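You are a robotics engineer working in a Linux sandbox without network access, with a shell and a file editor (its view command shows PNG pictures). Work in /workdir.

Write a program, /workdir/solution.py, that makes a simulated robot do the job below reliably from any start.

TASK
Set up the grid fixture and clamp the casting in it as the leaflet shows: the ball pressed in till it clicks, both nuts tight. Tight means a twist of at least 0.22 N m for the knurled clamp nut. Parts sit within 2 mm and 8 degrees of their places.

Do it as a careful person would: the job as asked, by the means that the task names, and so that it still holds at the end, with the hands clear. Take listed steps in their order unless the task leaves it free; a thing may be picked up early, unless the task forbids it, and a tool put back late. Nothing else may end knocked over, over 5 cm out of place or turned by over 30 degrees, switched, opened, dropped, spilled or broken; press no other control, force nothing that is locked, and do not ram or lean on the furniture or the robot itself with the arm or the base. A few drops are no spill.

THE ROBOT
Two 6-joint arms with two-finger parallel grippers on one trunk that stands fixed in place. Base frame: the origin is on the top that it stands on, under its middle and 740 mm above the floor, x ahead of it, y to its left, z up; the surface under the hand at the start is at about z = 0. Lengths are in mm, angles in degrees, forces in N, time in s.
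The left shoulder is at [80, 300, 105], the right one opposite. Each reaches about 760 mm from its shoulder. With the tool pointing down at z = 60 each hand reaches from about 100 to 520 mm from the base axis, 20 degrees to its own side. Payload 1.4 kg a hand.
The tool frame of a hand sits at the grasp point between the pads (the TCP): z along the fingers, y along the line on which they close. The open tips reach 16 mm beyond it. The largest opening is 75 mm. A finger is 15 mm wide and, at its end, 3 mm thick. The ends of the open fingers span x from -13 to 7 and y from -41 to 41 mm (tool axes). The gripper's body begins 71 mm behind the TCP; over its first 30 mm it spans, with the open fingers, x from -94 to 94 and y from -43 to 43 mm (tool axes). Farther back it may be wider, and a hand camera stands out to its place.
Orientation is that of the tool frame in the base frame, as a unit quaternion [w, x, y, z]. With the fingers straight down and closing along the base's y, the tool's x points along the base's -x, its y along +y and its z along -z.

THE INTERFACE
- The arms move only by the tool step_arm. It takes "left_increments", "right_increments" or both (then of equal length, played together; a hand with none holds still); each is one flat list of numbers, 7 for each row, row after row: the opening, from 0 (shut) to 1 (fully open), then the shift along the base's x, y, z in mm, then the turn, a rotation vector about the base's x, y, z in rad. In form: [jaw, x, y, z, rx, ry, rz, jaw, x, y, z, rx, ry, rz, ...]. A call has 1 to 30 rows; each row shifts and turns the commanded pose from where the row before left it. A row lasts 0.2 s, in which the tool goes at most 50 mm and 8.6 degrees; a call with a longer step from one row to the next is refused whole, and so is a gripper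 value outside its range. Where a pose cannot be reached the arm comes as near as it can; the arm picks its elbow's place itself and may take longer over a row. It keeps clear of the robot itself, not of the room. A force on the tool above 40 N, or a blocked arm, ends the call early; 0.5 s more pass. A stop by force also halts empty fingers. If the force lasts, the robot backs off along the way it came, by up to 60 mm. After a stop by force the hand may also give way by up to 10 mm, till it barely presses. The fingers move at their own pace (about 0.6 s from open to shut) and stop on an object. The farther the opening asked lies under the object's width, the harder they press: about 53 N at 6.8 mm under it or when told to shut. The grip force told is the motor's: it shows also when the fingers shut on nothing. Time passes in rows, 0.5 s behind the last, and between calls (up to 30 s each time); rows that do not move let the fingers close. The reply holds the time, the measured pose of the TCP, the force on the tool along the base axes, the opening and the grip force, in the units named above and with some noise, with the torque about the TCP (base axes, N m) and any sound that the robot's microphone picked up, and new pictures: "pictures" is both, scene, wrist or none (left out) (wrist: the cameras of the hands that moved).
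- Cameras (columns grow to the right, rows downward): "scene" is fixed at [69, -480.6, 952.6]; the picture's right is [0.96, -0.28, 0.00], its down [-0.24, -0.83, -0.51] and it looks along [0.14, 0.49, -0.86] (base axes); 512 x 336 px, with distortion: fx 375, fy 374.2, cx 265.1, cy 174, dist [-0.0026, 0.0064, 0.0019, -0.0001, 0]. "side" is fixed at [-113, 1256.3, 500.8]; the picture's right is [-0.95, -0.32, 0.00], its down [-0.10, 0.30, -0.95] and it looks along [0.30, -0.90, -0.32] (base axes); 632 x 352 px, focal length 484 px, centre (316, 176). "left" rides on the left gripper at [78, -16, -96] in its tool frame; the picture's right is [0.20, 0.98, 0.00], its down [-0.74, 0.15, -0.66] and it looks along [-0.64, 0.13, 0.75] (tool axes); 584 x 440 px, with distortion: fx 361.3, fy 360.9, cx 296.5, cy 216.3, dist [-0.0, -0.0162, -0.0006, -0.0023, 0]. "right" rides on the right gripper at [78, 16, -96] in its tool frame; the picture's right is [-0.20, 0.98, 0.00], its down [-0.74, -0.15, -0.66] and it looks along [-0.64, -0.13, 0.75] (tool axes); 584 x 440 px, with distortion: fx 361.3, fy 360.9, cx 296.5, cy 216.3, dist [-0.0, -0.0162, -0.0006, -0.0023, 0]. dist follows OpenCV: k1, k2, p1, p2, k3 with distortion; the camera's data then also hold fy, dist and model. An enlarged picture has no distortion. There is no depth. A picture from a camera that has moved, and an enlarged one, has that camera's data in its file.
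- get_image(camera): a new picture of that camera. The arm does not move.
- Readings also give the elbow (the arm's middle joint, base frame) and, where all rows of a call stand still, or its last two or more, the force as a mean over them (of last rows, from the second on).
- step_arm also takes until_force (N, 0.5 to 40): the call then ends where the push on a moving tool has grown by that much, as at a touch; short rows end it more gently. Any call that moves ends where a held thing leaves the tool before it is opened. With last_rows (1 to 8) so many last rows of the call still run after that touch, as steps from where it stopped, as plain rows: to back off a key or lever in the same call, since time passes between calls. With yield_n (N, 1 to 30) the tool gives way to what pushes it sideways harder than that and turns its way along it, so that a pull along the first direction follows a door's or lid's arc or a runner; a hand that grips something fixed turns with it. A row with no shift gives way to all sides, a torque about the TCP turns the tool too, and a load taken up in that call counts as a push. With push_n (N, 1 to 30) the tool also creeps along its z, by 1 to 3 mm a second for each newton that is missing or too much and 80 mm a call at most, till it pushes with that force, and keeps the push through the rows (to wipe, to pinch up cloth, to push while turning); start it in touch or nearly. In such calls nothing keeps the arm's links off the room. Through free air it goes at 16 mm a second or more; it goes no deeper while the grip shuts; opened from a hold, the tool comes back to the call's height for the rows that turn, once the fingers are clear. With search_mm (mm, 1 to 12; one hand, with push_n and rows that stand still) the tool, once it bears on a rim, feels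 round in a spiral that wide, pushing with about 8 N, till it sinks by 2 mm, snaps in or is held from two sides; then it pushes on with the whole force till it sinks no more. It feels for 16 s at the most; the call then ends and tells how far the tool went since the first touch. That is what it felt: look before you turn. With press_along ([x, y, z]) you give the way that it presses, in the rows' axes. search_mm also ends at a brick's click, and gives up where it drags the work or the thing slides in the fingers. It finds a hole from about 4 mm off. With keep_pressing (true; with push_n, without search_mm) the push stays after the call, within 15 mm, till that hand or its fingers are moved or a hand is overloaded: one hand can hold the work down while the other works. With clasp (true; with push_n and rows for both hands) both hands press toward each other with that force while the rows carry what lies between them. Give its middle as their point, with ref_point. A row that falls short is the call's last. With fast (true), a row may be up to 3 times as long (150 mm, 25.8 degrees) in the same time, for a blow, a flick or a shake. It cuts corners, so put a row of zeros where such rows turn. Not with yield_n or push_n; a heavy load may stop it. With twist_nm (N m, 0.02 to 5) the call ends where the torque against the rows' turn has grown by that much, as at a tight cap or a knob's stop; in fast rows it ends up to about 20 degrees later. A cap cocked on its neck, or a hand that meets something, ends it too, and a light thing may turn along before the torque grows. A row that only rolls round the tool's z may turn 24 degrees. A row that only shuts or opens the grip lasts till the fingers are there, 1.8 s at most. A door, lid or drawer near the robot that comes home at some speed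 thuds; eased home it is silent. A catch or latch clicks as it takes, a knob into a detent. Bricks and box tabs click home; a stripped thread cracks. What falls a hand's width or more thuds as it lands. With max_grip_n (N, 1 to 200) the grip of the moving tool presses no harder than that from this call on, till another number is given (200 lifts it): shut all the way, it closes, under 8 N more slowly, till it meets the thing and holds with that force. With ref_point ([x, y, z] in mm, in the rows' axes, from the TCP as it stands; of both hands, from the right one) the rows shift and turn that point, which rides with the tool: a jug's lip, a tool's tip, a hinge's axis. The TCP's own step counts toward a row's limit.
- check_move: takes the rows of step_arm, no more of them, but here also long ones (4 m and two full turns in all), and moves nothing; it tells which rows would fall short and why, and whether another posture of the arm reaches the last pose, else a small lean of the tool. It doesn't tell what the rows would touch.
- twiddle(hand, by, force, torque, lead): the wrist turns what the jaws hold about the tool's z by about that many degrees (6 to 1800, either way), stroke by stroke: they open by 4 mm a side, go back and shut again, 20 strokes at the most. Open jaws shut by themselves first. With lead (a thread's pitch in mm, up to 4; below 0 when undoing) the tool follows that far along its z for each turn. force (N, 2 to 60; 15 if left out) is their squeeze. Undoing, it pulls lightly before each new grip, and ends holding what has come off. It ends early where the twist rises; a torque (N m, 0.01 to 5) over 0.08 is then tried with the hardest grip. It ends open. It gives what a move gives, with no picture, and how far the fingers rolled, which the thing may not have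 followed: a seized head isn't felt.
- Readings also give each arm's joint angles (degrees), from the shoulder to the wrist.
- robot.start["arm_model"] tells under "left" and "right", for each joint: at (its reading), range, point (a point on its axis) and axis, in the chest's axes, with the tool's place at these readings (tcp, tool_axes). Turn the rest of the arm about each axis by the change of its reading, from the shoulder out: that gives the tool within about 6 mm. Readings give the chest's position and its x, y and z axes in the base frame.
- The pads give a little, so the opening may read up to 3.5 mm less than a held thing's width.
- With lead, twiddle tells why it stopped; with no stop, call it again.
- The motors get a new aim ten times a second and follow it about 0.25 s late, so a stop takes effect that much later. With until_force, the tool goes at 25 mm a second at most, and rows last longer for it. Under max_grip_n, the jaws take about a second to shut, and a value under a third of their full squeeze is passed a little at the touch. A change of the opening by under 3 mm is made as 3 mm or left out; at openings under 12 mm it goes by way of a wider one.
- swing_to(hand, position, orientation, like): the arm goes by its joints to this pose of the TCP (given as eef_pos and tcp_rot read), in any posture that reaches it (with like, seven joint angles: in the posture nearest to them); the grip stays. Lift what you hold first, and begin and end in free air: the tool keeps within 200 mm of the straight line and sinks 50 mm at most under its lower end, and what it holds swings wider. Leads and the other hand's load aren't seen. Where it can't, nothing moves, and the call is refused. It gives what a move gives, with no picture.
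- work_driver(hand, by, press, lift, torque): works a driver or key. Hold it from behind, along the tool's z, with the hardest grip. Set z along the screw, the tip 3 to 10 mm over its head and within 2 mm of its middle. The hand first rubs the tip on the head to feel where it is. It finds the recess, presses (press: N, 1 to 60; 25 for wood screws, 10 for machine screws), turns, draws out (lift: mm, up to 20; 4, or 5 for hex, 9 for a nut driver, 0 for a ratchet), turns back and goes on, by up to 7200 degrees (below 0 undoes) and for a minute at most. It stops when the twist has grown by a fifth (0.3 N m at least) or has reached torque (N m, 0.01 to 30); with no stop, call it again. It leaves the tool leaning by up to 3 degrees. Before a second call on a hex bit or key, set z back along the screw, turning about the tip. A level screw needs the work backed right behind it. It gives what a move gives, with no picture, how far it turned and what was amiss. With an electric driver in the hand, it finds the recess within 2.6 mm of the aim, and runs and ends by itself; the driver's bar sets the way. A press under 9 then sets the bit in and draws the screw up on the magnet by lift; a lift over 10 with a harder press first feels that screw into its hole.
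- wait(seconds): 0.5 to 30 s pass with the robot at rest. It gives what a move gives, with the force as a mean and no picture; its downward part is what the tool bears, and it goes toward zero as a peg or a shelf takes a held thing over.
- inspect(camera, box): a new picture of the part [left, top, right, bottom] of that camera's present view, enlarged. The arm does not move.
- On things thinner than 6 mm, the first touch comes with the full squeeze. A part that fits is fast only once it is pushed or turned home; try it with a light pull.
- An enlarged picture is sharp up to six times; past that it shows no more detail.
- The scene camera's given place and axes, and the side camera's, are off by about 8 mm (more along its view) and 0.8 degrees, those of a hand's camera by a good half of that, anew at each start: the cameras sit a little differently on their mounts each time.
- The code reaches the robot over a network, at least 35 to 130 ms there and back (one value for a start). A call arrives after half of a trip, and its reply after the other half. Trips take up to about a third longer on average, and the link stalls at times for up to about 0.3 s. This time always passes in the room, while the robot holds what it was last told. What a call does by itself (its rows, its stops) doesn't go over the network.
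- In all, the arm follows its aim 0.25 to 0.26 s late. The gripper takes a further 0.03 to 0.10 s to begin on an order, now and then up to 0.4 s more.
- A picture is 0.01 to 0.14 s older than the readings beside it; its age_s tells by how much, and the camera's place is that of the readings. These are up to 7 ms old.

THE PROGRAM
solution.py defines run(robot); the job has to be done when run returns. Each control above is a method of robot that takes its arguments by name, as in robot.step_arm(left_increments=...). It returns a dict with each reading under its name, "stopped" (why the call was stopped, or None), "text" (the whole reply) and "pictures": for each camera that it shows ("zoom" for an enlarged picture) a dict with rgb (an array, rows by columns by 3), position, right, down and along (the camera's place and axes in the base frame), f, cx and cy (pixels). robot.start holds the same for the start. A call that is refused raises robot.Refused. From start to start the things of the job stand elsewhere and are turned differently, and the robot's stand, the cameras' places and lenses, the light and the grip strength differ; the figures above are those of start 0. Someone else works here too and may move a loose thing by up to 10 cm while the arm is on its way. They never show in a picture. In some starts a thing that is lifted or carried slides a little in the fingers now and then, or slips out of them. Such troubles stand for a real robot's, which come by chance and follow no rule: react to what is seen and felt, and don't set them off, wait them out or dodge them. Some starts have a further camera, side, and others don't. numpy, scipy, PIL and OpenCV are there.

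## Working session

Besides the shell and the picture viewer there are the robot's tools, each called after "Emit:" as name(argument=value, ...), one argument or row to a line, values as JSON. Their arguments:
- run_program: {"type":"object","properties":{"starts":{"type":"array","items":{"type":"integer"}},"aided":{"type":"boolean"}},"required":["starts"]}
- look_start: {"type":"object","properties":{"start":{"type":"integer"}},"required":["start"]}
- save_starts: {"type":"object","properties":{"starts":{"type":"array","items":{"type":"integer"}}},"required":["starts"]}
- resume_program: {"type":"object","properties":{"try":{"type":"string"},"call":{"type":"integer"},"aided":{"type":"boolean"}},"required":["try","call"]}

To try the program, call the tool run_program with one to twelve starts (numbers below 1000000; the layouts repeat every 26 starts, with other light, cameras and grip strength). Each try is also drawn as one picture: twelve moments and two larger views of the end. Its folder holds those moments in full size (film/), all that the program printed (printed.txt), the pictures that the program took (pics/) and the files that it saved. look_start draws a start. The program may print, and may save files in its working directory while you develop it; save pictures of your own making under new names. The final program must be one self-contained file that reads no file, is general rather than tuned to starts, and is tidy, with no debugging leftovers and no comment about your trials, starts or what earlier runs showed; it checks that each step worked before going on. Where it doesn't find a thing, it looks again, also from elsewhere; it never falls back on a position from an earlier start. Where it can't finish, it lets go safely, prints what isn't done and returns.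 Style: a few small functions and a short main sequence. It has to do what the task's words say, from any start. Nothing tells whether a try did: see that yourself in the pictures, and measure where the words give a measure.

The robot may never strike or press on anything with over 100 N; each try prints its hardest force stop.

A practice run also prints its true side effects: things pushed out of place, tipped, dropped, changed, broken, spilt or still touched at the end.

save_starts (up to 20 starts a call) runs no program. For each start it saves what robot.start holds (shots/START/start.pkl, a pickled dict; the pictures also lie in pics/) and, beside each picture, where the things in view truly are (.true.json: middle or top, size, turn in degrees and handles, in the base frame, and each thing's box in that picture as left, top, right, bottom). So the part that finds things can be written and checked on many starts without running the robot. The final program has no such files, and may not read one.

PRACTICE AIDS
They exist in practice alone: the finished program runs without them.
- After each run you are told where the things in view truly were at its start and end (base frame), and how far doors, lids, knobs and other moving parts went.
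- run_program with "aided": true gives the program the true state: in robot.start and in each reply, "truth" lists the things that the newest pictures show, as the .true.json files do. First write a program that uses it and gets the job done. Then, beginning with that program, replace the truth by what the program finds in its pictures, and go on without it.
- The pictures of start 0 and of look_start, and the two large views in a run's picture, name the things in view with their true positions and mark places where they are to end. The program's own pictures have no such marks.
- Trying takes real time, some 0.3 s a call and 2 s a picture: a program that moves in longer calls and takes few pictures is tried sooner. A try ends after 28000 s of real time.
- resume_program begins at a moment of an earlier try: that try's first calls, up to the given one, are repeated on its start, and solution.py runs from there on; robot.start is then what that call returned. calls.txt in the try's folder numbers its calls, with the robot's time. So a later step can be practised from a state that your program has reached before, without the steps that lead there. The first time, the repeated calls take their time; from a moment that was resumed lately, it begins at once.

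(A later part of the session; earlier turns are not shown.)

Emit:
run_program(
  starts=[130,131,132,133,134,135,136,137,138,139,140,141],
)

```text
start 130: the program ran to its end; ended at 1924 s after 833 calls; force stops 0; side effects: none; picture: runs/058_start130/film.png
truly, at the start (base frame, mm): yellow rest pad middle [415.0, 449.0, 14.0], turned -64.0 degrees; yellow rest pad middle [190.0, 254.0, 14.0], turned -18.0 degrees; yellow rest pad middle [154.0, 162.0, 14.0], turned 31.0 degrees; blue locating pin middle [473.0, 181.0, 21.0], turned 113.0 degrees; blue locating pin middle [255.0, 358.0, 21.0], turned 153.0 degrees; red heel post middle [428.0, 298.0, 22.0], turned -160.0 degrees; red heel post middle [166.0, 434.0, 22.0], turned -19.0 degrees; bearing cover casting middle [490.0, -173.0, 13.0], turned 104.0 degrees; black strap clamp middle [194.0, -298.0, 6.0], turned -164.0 degrees; black strap clamp middle [189.0, -10.0, 6.0], turned 139.0 degrees; green tooling ball middle [514.0, 18.0, 9.0], turned 165.0 degrees; knurled clamp nut middle [359.0, -123.0, 10.0], turned 37.0 degrees; knurled clamp nut middle [482.0, -339.0, 10.0], turned -157.0 degrees; locator block middle [330.0, 360.0, 9.0], turned -90.0 degrees; fixture leaflet middle [662.0, 151.0, 133.0], turned -89.0 degrees
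truly, at the end (base frame, mm): yellow rest pad middle [350.0, 5.0, 22.0], turned 17.0 degrees; yellow rest pad middle [350.0, 125.0, 22.0], turned -37.0 degrees; blue locating pin middle [380.0, 35.0, 29.0], turned 94.0 degrees; blue locating pin middle [380.0, 95.0, 29.0], turned 123.0 degrees; red heel post middle [350.0, -55.0, 30.0], turned 111.0 degrees; red heel post middle [350.0, 185.0, 30.0], turned -8.0 degrees; bearing cover casting middle [350.0, 65.0, 49.0], turned -90.0 degrees; black strap clamp middle [350.0, 159.0, 49.0], turned -90.0 degrees; black strap clamp middle [350.0, -29.0, 49.0], turned 90.0 degrees; green tooling ball middle [290.0, -25.0, 32.0], turned -116.0 degrees; knurled clamp nut middle [350.0, 155.0, 65.0], turned 24.0 degrees; knurled clamp nut middle [350.0, -25.0, 65.0], turned -147.0 degrees; locator block middle [330.0, 360.0, 9.0], turned -90.0 degrees
The fixture is set up and the casting is clamped.

start 131: the program ran to its end; ended at 1932 s after 816 calls; force stops 0; side effects: none; picture: runs/058_start131/film.png
truly, at the start (base frame, mm): yellow rest pad middle [471.0, 132.0, 14.0], turned -147.0 degrees; yellow rest pad middle [447.0, 271.0, 11.0], turned -112.0 degrees; yellow rest pad middle [232.0, 205.0, 14.0], turned 47.0 degrees; blue locating pin middle [328.0, 427.0, 21.0], turned -89.0 degrees; blue locating pin middle [215.0, 325.0, 21.0], turned 108.0 degrees; red heel post middle [236.0, 137.0, 22.0], turned -90.0 degrees; red heel post middle [422.0, 225.0, 22.0], turned 171.0 degrees; bearing cover casting middle [419.0, -295.0, 13.0], turned 133.0 degrees; black strap clamp middle [146.0, -206.0, 6.0], turned -61.0 degrees; black strap clamp middle [184.0, 53.0, 6.0],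 turned 42.0 degrees; green tooling ball middle [331.0, 143.0, 9.0], turned -156.0 degrees; knurled clamp nut middle [162.0, -281.0, 10.0], turned -103.0 degrees; knurled clamp nut middle [336.0, -461.0, 10.0], turned -135.0 degrees; locator block middle [330.0, 260.0, 9.0], turned -90.0 degrees; fixture leaflet middle [604.0, 80.0, 133.0], turned -91.0 degrees
truly, at the end (base frame, mm): yellow rest pad middle [350.0, 25.0, 22.0], turned -136.0 degrees; yellow rest pad middle [350.0, -95.0, 22.0], turned 119.0 degrees; yellow rest pad middle [320.0, -35.0, 22.0], turned 8.0 degrees; blue locating pin middle [380.0, -5.0, 29.0], turned -159.0 degrees; blue locating pin middle [380.0, -65.0, 29.0], turned 10.0 degrees; red heel post middle [350.0, -155.0, 30.0], turned 93.0 degrees; bearing cover casting middle [350.0, -36.0, 49.0], turned -90.0 degrees; black strap clamp middle [351.0, 58.0, 49.0], turned -89.0 degrees; black strap clamp middle [349.0, -129.0, 49.0], turned 90.0 degrees; green tooling ball middle [290.0, -125.0, 32.0], turned -48.0 degrees; knurled clamp nut middle [350.0, 55.0, 65.0], turned 60.0 degrees; knurled clamp nut middle [350.0, -125.0, 65.0], turned -113.0 degrees; locator block middle [330.0, 260.0, 9.0], turned -90.0 degrees
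The fixture is set up and the casting is clamped.

start 132: the program ran to its end; ended at 1901 s after 820 calls; force stops 0; side effects: none; picture: runs/058_start132/film.png
truly, at the start (base frame, mm): yellow rest pad middle [447.0, 238.0, 14.0], turned -125.0 degrees; yellow rest pad middle [221.0, -8.0, 14.0], turned 1.0 degrees; yellow rest pad middle [464.0, 90.0, 14.0], turned 46.0 degrees; blue locating pin middle [509.0, -129.0, 21.0], turned -5.0 degrees; blue locating pin middle [354.0, 326.0, 21.0], turned -152.0 degrees; red heel post middle [466.0, 3.0, 22.0], turned -124.0 degrees; red heel post middle [173.0, 236.0, 22.0], turned -24.0 degrees; bearing cover casting middle [153.0, -198.0, 13.0], turned 91.0 degrees; black strap clamp middle [145.0, -421.0, 6.0], turned 176.0 degrees; black strap clamp middle [497.0, -252.0, 6.0], turned -98.0 degrees; green tooling ball middle [519.0, -25.0, 9.0], turned -127.0 degrees; knurled clamp nut middle [527.0, -470.0, 10.0], turned -111.0 degrees; knurled clamp nut middle [277.0, -368.0, 10.0], turned -65.0 degrees; locator block middle [330.0, 160.0, 9.0], turned -90.0 degrees; fixture leaflet middle [663.0, -63.0, 133.0], turned -91.0 degrees
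truly, at the end (base frame, mm): yellow rest pad middle [350.0, -195.0, 22.0], turned -83.0 degrees; yellow rest pad middle [320.0, -135.0, 22.0], turned -39.0 degrees; yellow rest pad middle [350.0, -75.0, 22.0], turned 35.0 degrees; blue locating pin middle [380.0, -165.0, 29.0], turned -6.0 degrees; blue locating pin middle [380.0, -105.0, 29.0], turned 147.0 degrees; red heel post middle [350.0, -255.0, 30.0], turned -103.0 degrees; red heel post middle [350.0, -15.0, 30.0], turned 17.0 degrees; bearing cover casting middle [350.0, -135.0, 49.0], turned -90.0 degrees; black strap clamp middle [351.0, -42.0, 49.0], turned -90.0 degrees; black strap clamp middle [349.0, -229.0, 49.0], turned 90.0 degrees; green tooling ball middle [290.0, -225.0, 32.0], turned -84.0 degrees; knurled clamp nut middle [350.0, -45.0, 65.0], turned -86.0 degrees; knurled clamp nut middle [350.0, -225.0, 65.0], turned -75.0 degrees; planet gear middle [365.0, 802.0, 12.0], turned -90.0 degrees; washer board middle [275.0, 867.0, 8.0], turned -90.0 degrees
The fixture is set up and the casting is clamped.

start 133: the program ran to its end; ended at 1997 s after 825 calls; force stops 0; side effects: none; picture: runs/058_start133/film.png
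truly, at the start (base frame, mm): yellow rest pad middle [472.0, 233.0, 14.0], turned -140.0 degrees; yellow rest pad middle [185.0, 307.0, 14.0], turned 146.0 degrees; yellow rest pad middle [485.0, 170.0, 14.0], turned 110.0 degrees; blue locating pin middle [377.0, -221.0, 21.0], turned 149.0 degrees; blue locating pin middle [161.0, 109.0, 21.0], turned 82.0 degrees; red heel post middle [116.0, -28.0, 22.0], turned -171.0 degrees; red heel post middle [234.0, -12.0, 22.0], turned 41.0 degrees; bearing cover casting middle [339.0, -402.0, 13.0], turned -174.0 degrees; black strap clamp middle [302.0, -245.0, 6.0], turned 56.0 degrees; black strap clamp middle [119.0, -116.0, 6.0], turned 101.0 degrees; green tooling ball middle [428.0, 137.0, 9.0], turned 51.0 degrees; knurled clamp nut middle [517.0, -98.0, 10.0], turned 88.0 degrees; knurled clamp nut middle [230.0, -369.0, 10.0], turned -79.0 degrees; locator block middle [330.0, 260.0, 9.0], turned -90.0 degrees; fixture leaflet middle [669.0, -50.0, 133.0], turned -86.0 degrees
truly, at the end (base frame, mm): yellow rest pad middle [320.0, -35.0, 22.0], turned 179.0 degrees; yellow rest pad middle [350.0, -95.0, 22.0], turned 114.0 degrees; yellow rest pad middle [350.0, 25.0, 22.0], turned 48.0 degrees; blue locating pin middle [380.0, -5.0, 29.0], turned -152.0 degrees; red heel post middle [350.0, -155.0, 30.0], turned 67.0 degrees; red heel post middle [350.0, 85.0, 30.0], turned -161.0 degrees; bearing cover casting middle [350.0, -35.0, 49.0], turned -90.0 degrees; black strap clamp middle [349.0, -129.0, 49.0], turned 90.0 degrees; black strap clamp middle [350.0, 59.0, 49.0], turned -89.0 degrees; green tooling ball middle [290.0, -125.0, 32.0], turned -167.0 degrees; knurled clamp nut middle [350.0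, 55.0, 65.0], turned 78.0 degrees; knurled clamp nut middle [350.0, -125.0, 65.0], turned -41.0 degrees; locator block middle [330.0, 260.0, 9.0], turned -90.0 degrees
The fixture is set up and the casting is clamped.

start 134: the program ran to its end; ended at 1679 s after 722 calls; force stops 0; side effects: none; picture: runs/058_start134/film.png
truly, at the start (base frame, mm): yellow rest pad middle [240.0, -219.0, 14.0], turned 71.0 degrees; yellow rest pad middle [509.0, -11.0, 14.0], turned 167.0 degrees; yellow rest pad middle [503.0, -191.0, 14.0], turned 158.0 degrees; blue locating pin middle [118.0, -120.0, 21.0], turned -120.0 degrees; blue locating pin middle [460.0, 5.0, 21.0], turned 173.0 degrees; red heel post middle [211.0, 32.0, 22.0], turned -167.0 degrees; red heel post middle [226.0, -57.0, 22.0], turned 9.0 degrees; bearing cover casting middle [397.0, -483.0, 13.0], turned 154.0 degrees; black strap clamp middle [156.0, -417.0, 6.0], turned -61.0 degrees; black strap clamp middle [187.0, -607.0, 6.0], turned -73.0 degrees; green tooling ball middle [226.0, -361.0, 9.0], turned 91.0 degrees; knurled clamp nut middle [256.0, -486.0, 10.0], turned -108.0 degrees; knurled clamp nut middle [365.0, -693.0, 10.0], turned 144.0 degrees; locator block middle [330.0, 60.0, 9.0], turned -90.0 degrees; fixture leaflet middle [676.0, -228.0, 133.0], turned -90.0 degrees; planet gear middle [365.0, 702.0, 12.0], turned -90.0 degrees
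truly, at the end (base frame, mm): yellow rest pad middle [350.0, -295.0, 22.0], turned 142.0 degrees; yellow rest pad middle [350.0, -175.0, 22.0], turned -113.0 degrees; yellow rest pad middle [320.0, -235.0, 22.0], turned 158.0 degrees; blue locating pin middle [380.0, -265.0, 29.0], turned 169.0 degrees; blue locating pin middle [380.0, -205.0, 29.0], turned 133.0 degrees; red heel post middle [350.0, -355.0, 30.0], turned 72.0 degrees; red heel post middle [350.0, -115.0, 30.0], turned 30.0 degrees; bearing cover casting middle [350.0, -235.0, 49.0], turned -91.0 degrees; black strap clamp middle [351.0, -142.0, 49.0], turned -90.0 degrees; black strap clamp middle [350.0, -329.0, 49.0], turned 90.0 degrees; green tooling ball middle [290.0, -325.0, 32.0], turned -99.0 degrees; knurled clamp nut middle [350.0, -325.0, 65.0], turned -112.0 degrees; knurled clamp nut middle [350.0, -145.0, 65.0], turned -171.0 degrees; washer board middle [275.0, 767.0, 8.0], turned -90.0 degrees; planet gear middle [365.0, 702.0, 12.0], turned -90.0 degrees; planet gear middle [365.0, 777.0, 12.0], turned -90.0 degrees
The fixture is set up and the casting is clamped.

start 135: the program ran to its end; ended at 2029 s after 825 calls; force stops 0; side effects: none; picture: runs/058_start135/film.png
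truly, at the start (base frame, mm): yellow rest pad middle [463.0, 328.0, 14.0], turned -111.0 degrees; yellow rest pad middle [260.0, 368.0, 14.0], turned -136.0 degrees; yellow rest pad middle [231.0, 169.0, 14.0], turned -97.0 degrees; blue locating pin middle [290.0, 153.0, 21.0], turned 146.0 degrees; blue locating pin middle [209.0, 86.0, 21.0], turned -6.0 degrees; red heel post middle [441.0, 182.0, 22.0], turned -159.0 degrees; red heel post middle [298.0, 423.0, 22.0], turned 173.0 degrees; bearing cover casting middle [453.0, -356.0, 13.0], turned -67.0 degrees; black strap clamp middle [244.0, -339.0, 6.0], turned 38.0 degrees; black strap clamp middle [136.0, -33.0, 6.0], turned -51.0 degrees; green tooling ball middle [507.0, 26.0, 9.0], turned 65.0 degrees; knurled clamp nut middle [99.0, -129.0, 10.0], turned 128.0 degrees; knurled clamp nut middle [179.0, -421.0, 10.0], turned 36.0 degrees; locator block middle [349.0, 284.0, 9.0], turned -95.0 degrees; fixture leaflet middle [656.0, -37.0, 133.0], turned -93.0 degrees
truly, at the end (base frame, mm): yellow rest pad middle [350.0, 25.0, 22.0], turned -138.0 degrees; blue locating pin middle [380.0, -65.0, 29.0], turned 135.0 degrees; blue locating pin middle [380.0, -5.0, 29.0], turned -37.0 degrees; red heel post middle [350.0, -155.0, 30.0], turned 130.0 degrees; bearing cover casting middle [350.0, -35.0, 49.0], turned -90.0 degrees; black strap clamp middle [349.0, -129.0, 49.0], turned 90.0 degrees; black strap clamp middle [351.0, 59.0, 49.0], turned -90.0 degrees; green tooling ball middle [290.0, -125.0, 32.0], turned 155.0 degrees; knurled clamp nut middle [350.0, 55.0, 65.0], turned 89.0 degrees; knurled clamp nut middle [350.0, -125.0, 65.0], turned 105.0 degrees; locator block middle [349.0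, 284.0, 9.0], turned -95.0 degrees
The fixture is set up and the casting is clamped.

start 136: the program ran to its end; ended at 1822 s after 789 calls; force stops 0; side effects: none; picture: runs/058_start136/film.png
truly, at the start (base frame, mm): yellow rest pad middle [115.0, 25.0, 14.0], turned 105.0 degrees; yellow rest pad middle [210.0, 81.0, 14.0], turned 104.0 degrees; yellow rest pad middle [205.0, -70.0, 14.0], turned 7.0 degrees; blue locating pin middle [146.0, 80.0, 21.0], turned 37.0 degrees; blue locating pin middle [426.0, 121.0, 21.0], turned 119.0 degrees; red heel post middle [462.0, -11.0, 22.0], turned -168.0 degrees; red heel post middle [221.0, 238.0, 22.0], turned -98.0 degrees; bearing cover casting middle [197.0, -370.0, 13.0], turned -105.0 degrees; black strap clamp middle [106.0, -495.0, 6.0], turned -175.0 degrees; black strap clamp middle [209.0, -203.0, 6.0], turned -43.0 degrees; green tooling ball middle [330.0, 48.0, 9.0], turned 96.0 degrees; knurled clamp nut middle [404.0, -348.0, 10.0], turned 114.0 degrees; knurled clamp nut middle [387.0, -565.0, 10.0], turned 5.0 degrees; locator block middle [330.0, 160.0, 9.0], turned -90.0 degrees; fixture leaflet middle [622.0, -118.0, 133.0], turned -85.0 degrees
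truly, at the end (base frame, mm): yellow rest pad middle [350.0, -195.0, 22.0], turned 94.0 degrees; yellow rest pad middle [350.0, -75.0, 22.0], turned 73.0 degrees; yellow rest pad middle [320.0, -135.0, 22.0], turned -25.0 degrees; blue locating pin middle [380.0, -165.0, 29.0], turned -26.0 degrees; blue locating pin middle [380.0, -105.0, 29.0], turned 98.0 degrees; red heel post middle [350.0, -255.0, 30.0], turned 80.0 degrees; red heel post middle [350.0, -15.0, 30.0], turned -19.0 degrees; bearing cover casting middle [350.0, -136.0, 49.0], turned -90.0 degrees; black strap clamp middle [349.0, -229.0, 49.0], turned 90.0 degrees; black strap clamp middle [350.0, -41.0, 49.0], turned -89.0 degrees; green tooling ball middle [290.0, -225.0, 32.0], turned 138.0 degrees; knurled clamp nut middle [350.0, -225.0, 65.0], turned 91.0 degrees; knurled clamp nut middle [350.0, -45.0, 65.0], turned 44.0 degrees; planet gear middle [365.0, 802.0, 12.0], turned -90.0 degrees
The fixture is set up and the casting is clamped.

start 137: the program ran to its end; ended at 2324 s after 1237 calls; force stops 0; side effects: none; picture: runs/058_start137/film.png
truly, at the start (base frame, mm): yellow rest pad middle [469.0, 143.0, 14.0], turned 71.0 degrees; yellow rest pad middle [409.0, 134.0, 14.0], turned 24.0 degrees; yellow rest pad middle [319.0, 118.0, 14.0], turned -35.0 degrees; blue locating pin middle [495.0, -87.0, 21.0], turned 31.0 degrees; blue locating pin middle [141.0, 263.0, 21.0], turned 179.0 degrees; red heel post middle [300.0, 469.0, 22.0], turned -80.0 degrees; red heel post middle [236.0, 208.0, 22.0], turned 109.0 degrees; bearing cover casting middle [413.0, -330.0, 13.0], turned -46.0 degrees; black strap clamp middle [427.0, -213.0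, 6.0], turned -164.0 degrees; black strap clamp middle [277.0, -392.0, 6.0], turned 148.0 degrees; green tooling ball middle [173.0, 71.0, 9.0], turned 159.0 degrees; knurled clamp nut middle [158.0, -285.0, 10.0], turned -110.0 degrees; knurled clamp nut middle [206.0, -130.0, 10.0], turned -50.0 degrees; locator block middle [330.0, 260.0, 9.0], turned -90.0 degrees; fixture leaflet middle [626.0, -63.0, 133.0], turned -88.0 degrees
truly, at the end (base frame, mm): yellow rest pad middle [320.0, -35.0, 22.0], turned 41.0 degrees; yellow rest pad middle [350.0, 25.0, 22.0], turned -126.0 degrees; yellow rest pad middle [350.0, -95.0, 22.0], turned -35.0 degrees; blue locating pin middle [380.0, -5.0, 29.0], turned 71.0 degrees; blue locating pin middle [380.0, -65.0, 29.0], turned 18.0 degrees; red heel post middle [350.0, 85.0, 30.0], turned -63.0 degrees; red heel post middle [350.0, -155.0, 30.0], turned 128.0 degrees; bearing cover casting middle [356.0, -33.0, 57.0], turned -92.0 degrees; black strap clamp middle [427.0, -213.0, 6.0], turned -164.0 degrees; black strap clamp middle [277.0, -392.0, 6.0], turned 148.0 degrees; green tooling ball middle [290.0, -125.0, 32.0], turned -81.0 degrees; knurled clamp nut middle [158.0, -285.0, 10.0], turned -110.0 degrees; knurled clamp nut middle [206.0, -130.0, 10.0], turned -50.0 degrees; locator block middle [330.0, 260.0, 9.0], turned -90.0 degrees
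Stopped: no loose casting is to be seen. Not done: casting, strap clamp, clamp nut

start 138: the program ran to its end; ended at 2147 s after 852 calls; force stops 0; side effects: none; picture: runs/058_start138/film.png
truly, at the start (base frame, mm): yellow rest pad middle [398.0, 94.0, 14.0], turned -166.0 degrees; yellow rest pad middle [264.0, 100.0, 14.0], turned 110.0 degrees; yellow rest pad middle [248.0, -133.0, 14.0], turned 88.0 degrees; blue locating pin middle [41.0, -98.0, 21.0], turned -10.0 degrees; blue locating pin middle [383.0, 177.0, 21.0], turned 78.0 degrees; red heel post middle [227.0, 250.0, 22.0], turned -120.0 degrees; red heel post middle [302.0, 123.0, 22.0], turned -133.0 degrees; bearing cover casting middle [509.0, -496.0, 13.0], turned 164.0 degrees; black strap clamp middle [602.0, -342.0, 6.0], turned 87.0 degrees; black strap clamp middle [398.0, -346.0, 6.0], turned -1.0 degrees; green tooling ball middle [520.0, -37.0, 9.0], turned -68.0 degrees; knurled clamp nut middle [300.0, -285.0, 10.0], turned 61.0 degrees; knurled clamp nut middle [568.0, -112.0, 10.0], turned -40.0 degrees; locator block middle [191.0, 64.0, 9.0], turned -45.0 degrees; fixture leaflet middle [694.0, -7.0, 133.0], turned -49.0 degrees
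truly, at the end (base frame, mm): yellow rest pad middle [456.0, -173.0, 22.0], turned -19.0 degrees; yellow rest pad middle [371.0, -88.0, 22.0], turned 35.0 degrees; yellow rest pad middle [392.0, -152.0, 22.0], turned 73.0 degrees; blue locating pin middle [456.0, -131.0, 29.0], turned -153.0 degrees; blue locating pin middle [413.0, -88.0, 29.0], turned 63.0 degrees; red heel post middle [329.0, -46.0, 30.0], turned -175.0 degrees; red heel post middle [498.0, -216.0, 30.0], turned 123.0 degrees; bearing cover casting middle [414.0, -131.0, 49.0], turned -45.0 degrees; black strap clamp middle [480.0, -197.0, 49.0], turned 136.0 degrees; black strap clamp middle [348.0, -64.0, 49.0], turned -45.0 degrees; green tooling ball middle [435.0, -237.0, 32.0], turned -162.0 degrees; knurled clamp nut middle [350.0, -67.0, 65.0], turned 68.0 degrees; knurled clamp nut middle [477.0, -194.0, 65.0], turned -103.0 degrees
The fixture is set up and the casting is clamped.

start 139: the program ran to its end; ended at 1870 s after 797 calls; force stops 0; side effects: none; picture: runs/058_start139/film.png
truly, at the start (base frame, mm): yellow rest pad middle [150.0, 188.0, 14.0], turned -152.0 degrees; yellow rest pad middle [247.0, 261.0, 14.0], turned -22.0 degrees; yellow rest pad middle [534.0, 288.0, 14.0], turned -131.0 degrees; blue locating pin middle [93.0, 138.0, 21.0], turned 50.0 degrees; blue locating pin middle [411.0, 252.0, 21.0], turned 127.0 degrees; red heel post middle [523.0, 138.0, 22.0], turned 69.0 degrees; red heel post middle [232.0, -30.0, 22.0], turned 30.0 degrees; bearing cover casting middle [388.0, -197.0, 13.0], turned 72.0 degrees; black strap clamp middle [434.0, -333.0, 6.0], turned -171.0 degrees; black strap clamp middle [173.0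, 51.0, 6.0], turned 99.0 degrees; green tooling ball middle [456.0, 49.0, 9.0], turned 16.0 degrees; knurled clamp nut middle [125.0, -65.0, 10.0], turned 91.0 degrees; knurled clamp nut middle [519.0, -176.0, 10.0], turned -41.0 degrees; locator block middle [330.0, 360.0, 9.0], turned -90.0 degrees; fixture leaflet middle [669.0, -2.0, 133.0], turned -93.0 degrees
truly, at the end (base frame, mm): yellow rest pad middle [350.0, 5.0, 22.0], turned -43.0 degrees; yellow rest pad middle [320.0, 65.0, 22.0], turned -64.0 degrees; yellow rest pad middle [350.0, 125.0, 22.0], turned 158.0 degrees; blue locating pin middle [380.0, 95.0, 29.0], turned 69.0 degrees; blue locating pin middle [380.0, 35.0, 29.0], turned 96.0 degrees; red heel post middle [350.0, -55.0, 30.0], turned -4.0 degrees; red heel post middle [350.0, 185.0, 30.0], turned 178.0 degrees; bearing cover casting middle [351.0, 65.0, 49.0], turned -90.0 degrees; black strap clamp middle [350.0, 158.0, 49.0], turned -90.0 degrees; black strap clamp middle [349.0, -29.0, 49.0], turned 90.0 degrees; green tooling ball middle [290.0, -25.0, 32.0], turned -101.0 degrees; knurled clamp nut middle [350.0, 155.0, 65.0], turned 110.0 degrees; knurled clamp nut middle [350.0, -25.0, 65.0], turned -102.0 degrees; locator block middle [330.0, 360.0, 9.0], turned -90.0 degrees
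The fixture is set up and the casting is clamped.

start 140: the program ran to its end; ended at 1965 s after 843 calls; force stops 0; side effects: none; picture: runs/058_start140/film.png
truly, at the start (base frame, mm): yellow rest pad middle [444.0, 167.0, 14.0], turned -23.0 degrees; yellow rest pad middle [244.0, 369.0, 14.0], turned -118.0 degrees; yellow rest pad middle [250.0, 178.0, 14.0], turned 68.0 degrees; blue locating pin middle [203.0, -14.0, 21.0], turned -59.0 degrees; blue locating pin middle [332.0, 412.0, 21.0], turned 144.0 degrees; red heel post middle [191.0, 281.0, 22.0], turned -85.0 degrees; red heel post middle [144.0, 249.0, 22.0], turned -113.0 degrees; bearing cover casting middle [455.0, -269.0, 13.0], turned -94.0 degrees; black strap clamp middle [304.0, -400.0, 6.0], turned -23.0 degrees; black strap clamp middle [499.0, 36.0, 6.0], turned 117.0 degrees; green tooling ball middle [189.0, -97.0, 9.0], turned 177.0 degrees; knurled clamp nut middle [240.0, -236.0, 10.0], turned -29.0 degrees; knurled clamp nut middle [350.0, -248.0, 10.0], turned -28.0 degrees; locator block middle [330.0, 260.0, 9.0], turned -90.0 degrees; fixture leaflet middle [667.0, -62.0, 133.0], turned -92.0 degrees
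truly, at the end (base frame, mm): yellow rest pad middle [320.0, -35.0, 22.0], turned -54.0 degrees; yellow rest pad middle [350.0, 25.0, 22.0], turned 131.0 degrees; yellow rest pad middle [350.0, -95.0, 22.0], turned -23.0 degrees; blue locating pin middle [380.0, -65.0, 29.0], turned -80.0 degrees; blue locating pin middle [380.0, -5.0, 29.0], turned 83.0 degrees; red heel post middle [350.0, 85.0, 30.0], turned -56.0 degrees; red heel post middle [350.0, -155.0, 30.0], turned -135.0 degrees; bearing cover casting middle [350.0, -35.0, 49.0], turned -90.0 degrees; black strap clamp middle [349.0, -128.0, 49.0], turned 90.0 degrees; black strap clamp middle [350.0, 59.0, 49.0], turned -90.0 degrees; green tooling ball middle [290.0, -125.0, 32.0], turned 176.0 degrees; knurled clamp nut middle [350.0, 55.0, 65.0], turned -8.0 degrees; knurled clamp nut middle [350.0, -125.0, 65.0], turned -50.0 degrees; locator block middle [330.0, 260.0, 9.0], turned -90.0 degrees
The fixture is set up and the casting is clamped.

start 141: the program ran to its end; ended at 1953 s after 826 calls; force stops 0; side effects: none; picture: runs/058_start141/film.png
truly, at the start (base frame, mm): yellow rest pad middle [493.0, 54.0, 14.0], turned -49.0 degrees; yellow rest pad middle [244.0, 76.0, 14.0], turned 173.0 degrees; yellow rest pad middle [216.0, -123.0, 14.0], turned 137.0 degrees; blue locating pin middle [426.0, 231.0, 21.0], turned -156.0 degrees; blue locating pin middle [191.0, 37.0, 21.0], turned -135.0 degrees; red heel post middle [116.0, 147.0, 22.0], turned 31.0 degrees; red heel post middle [457.0, 123.0, 22.0], turned 140.0 degrees; bearing cover casting middle [415.0, -347.0, 13.0], turned 71.0 degrees; black strap clamp middle [294.0, -361.0, 6.0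], turned -67.0 degrees; black strap clamp middle [251.0, -474.0, 6.0], turned 125.0 degrees; green tooling ball middle [134.0, 14.0, 9.0], turned 66.0 degrees; knurled clamp nut middle [341.0, -500.0, 10.0], turned 70.0 degrees; knurled clamp nut middle [503.0, -469.0, 10.0], turned 117.0 degrees; locator block middle [330.0, 210.0, 9.0], turned -90.0 degrees; fixture leaflet middle [656.0, -40.0, 133.0], turned -82.0 degrees
truly, at the end (base frame, mm): yellow rest pad middle [350.0, -145.0, 22.0], turned -101.0 degrees; yellow rest pad middle [320.0, -85.0, 22.0], turned 126.0 degrees; blue locating pin middle [380.0, -55.0, 29.0], turned 164.0 degrees; red heel post middle [350.0, 35.0, 30.0], turned 151.0 degrees; red heel post middle [350.0, -205.0, 30.0], turned 140.0 degrees; bearing cover casting middle [350.0, -85.0, 49.0], turned -90.0 degrees; black strap clamp middle [349.0, -179.0, 49.0], turned 90.0 degrees; black strap clamp middle [350.0, 8.0, 49.0], turned -90.0 degrees; green tooling ball middle [290.0, -175.0, 32.0], turned 97.0 degrees; knurled clamp nut middle [350.0, -175.0, 65.0], turned 89.0 degrees; knurled clamp nut middle [350.0, 5.0, 65.0], turned 151.0 degrees; locator block middle [330.0, 210.0, 9.0], turned -90.0 degrees
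The fixture is set up and the casting is clamped.
```

View /workdir/runs/058_start137/film.png

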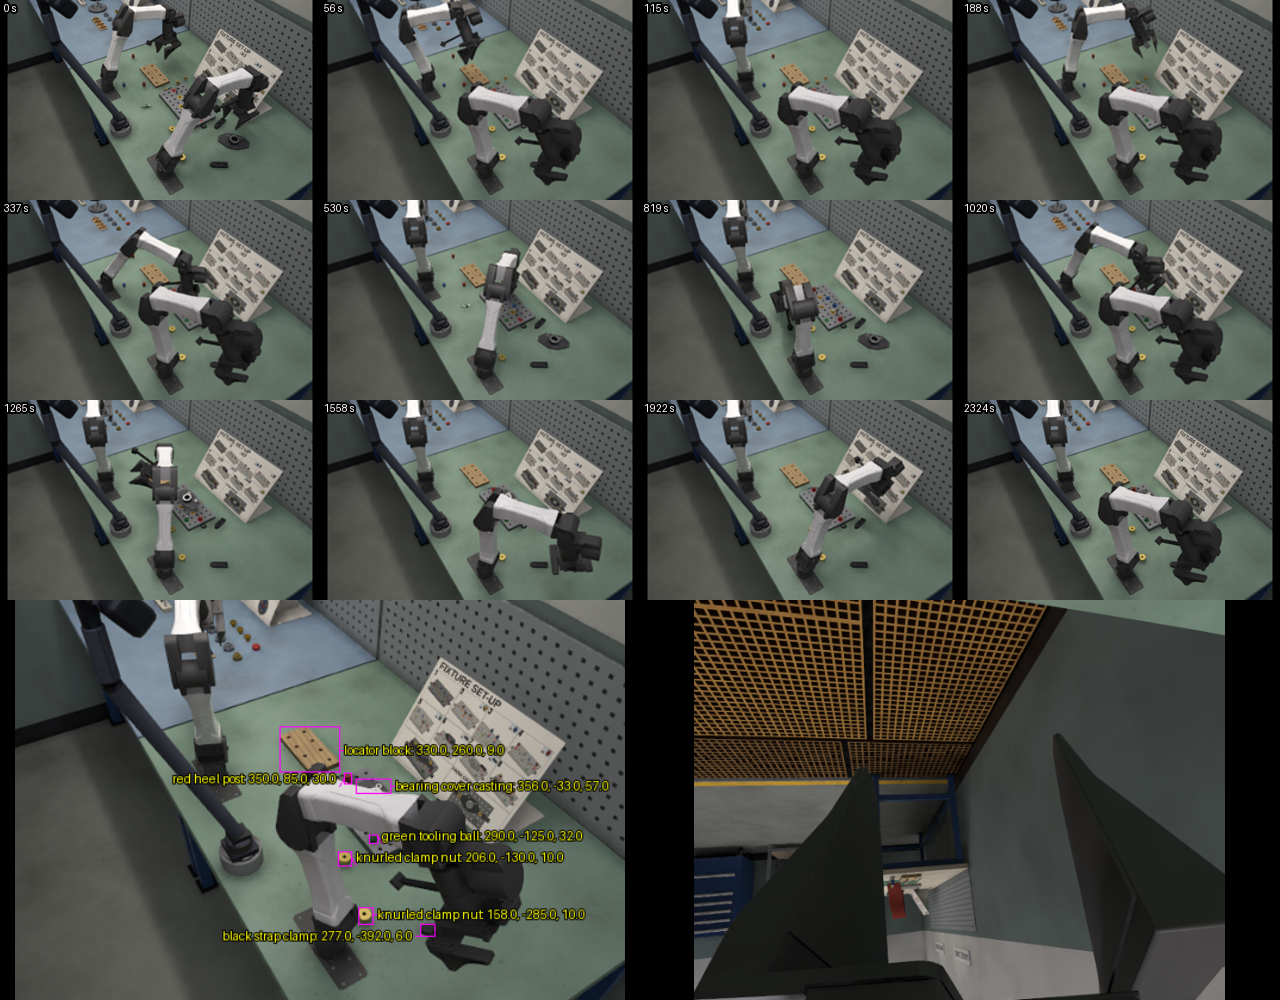

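```bash
cd /workdir && ls runs/058_start137 && ls runs/058_start137/pics | wc -l && cat runs/058_start137/printed.txt | tail -5 && wc -l runs/058_start137/calls.txt && sed -n 1,5p runs/058_start137/calls.txt | cut -c1-300; ls dev/src; wc -l dev/src/*
```

```text
calls.txt
film
film.png
pics
printed.txt
solution.py
530
Stopped: no loose casting is to be seen. Not done: casting, strap clamp, clamp nut
1237 runs/058_start137/calls.txt
1 3.6 s step_arm
2 7.3 s step_arm
3 7.5 s check_move
4 11.5 s step_arm
5 12.7 s step_arm
00_head.py
10_shapes.py
20_parts.py
30_picture.py
40_kin.py
50_plate.py
55_spot.py
60_arm.py
70_cell.py
80_plan.py
85_carry.py
90_job.py
   82 dev/src/00_head.py
  133 dev/src/10_shapes.py
  135 dev/src/20_parts.py
  151 dev/src/30_picture.py
  148 dev/src/40_kin.py
   56 dev/src/50_plate.py
   79 dev/src/55_spot.py
  222 dev/src/60_arm.py
  252 dev/src/70_cell.py
  145 dev/src/80_plan.py
  215 dev/src/85_carry.py
  143 dev/src/90_job.py
 1761 total
```

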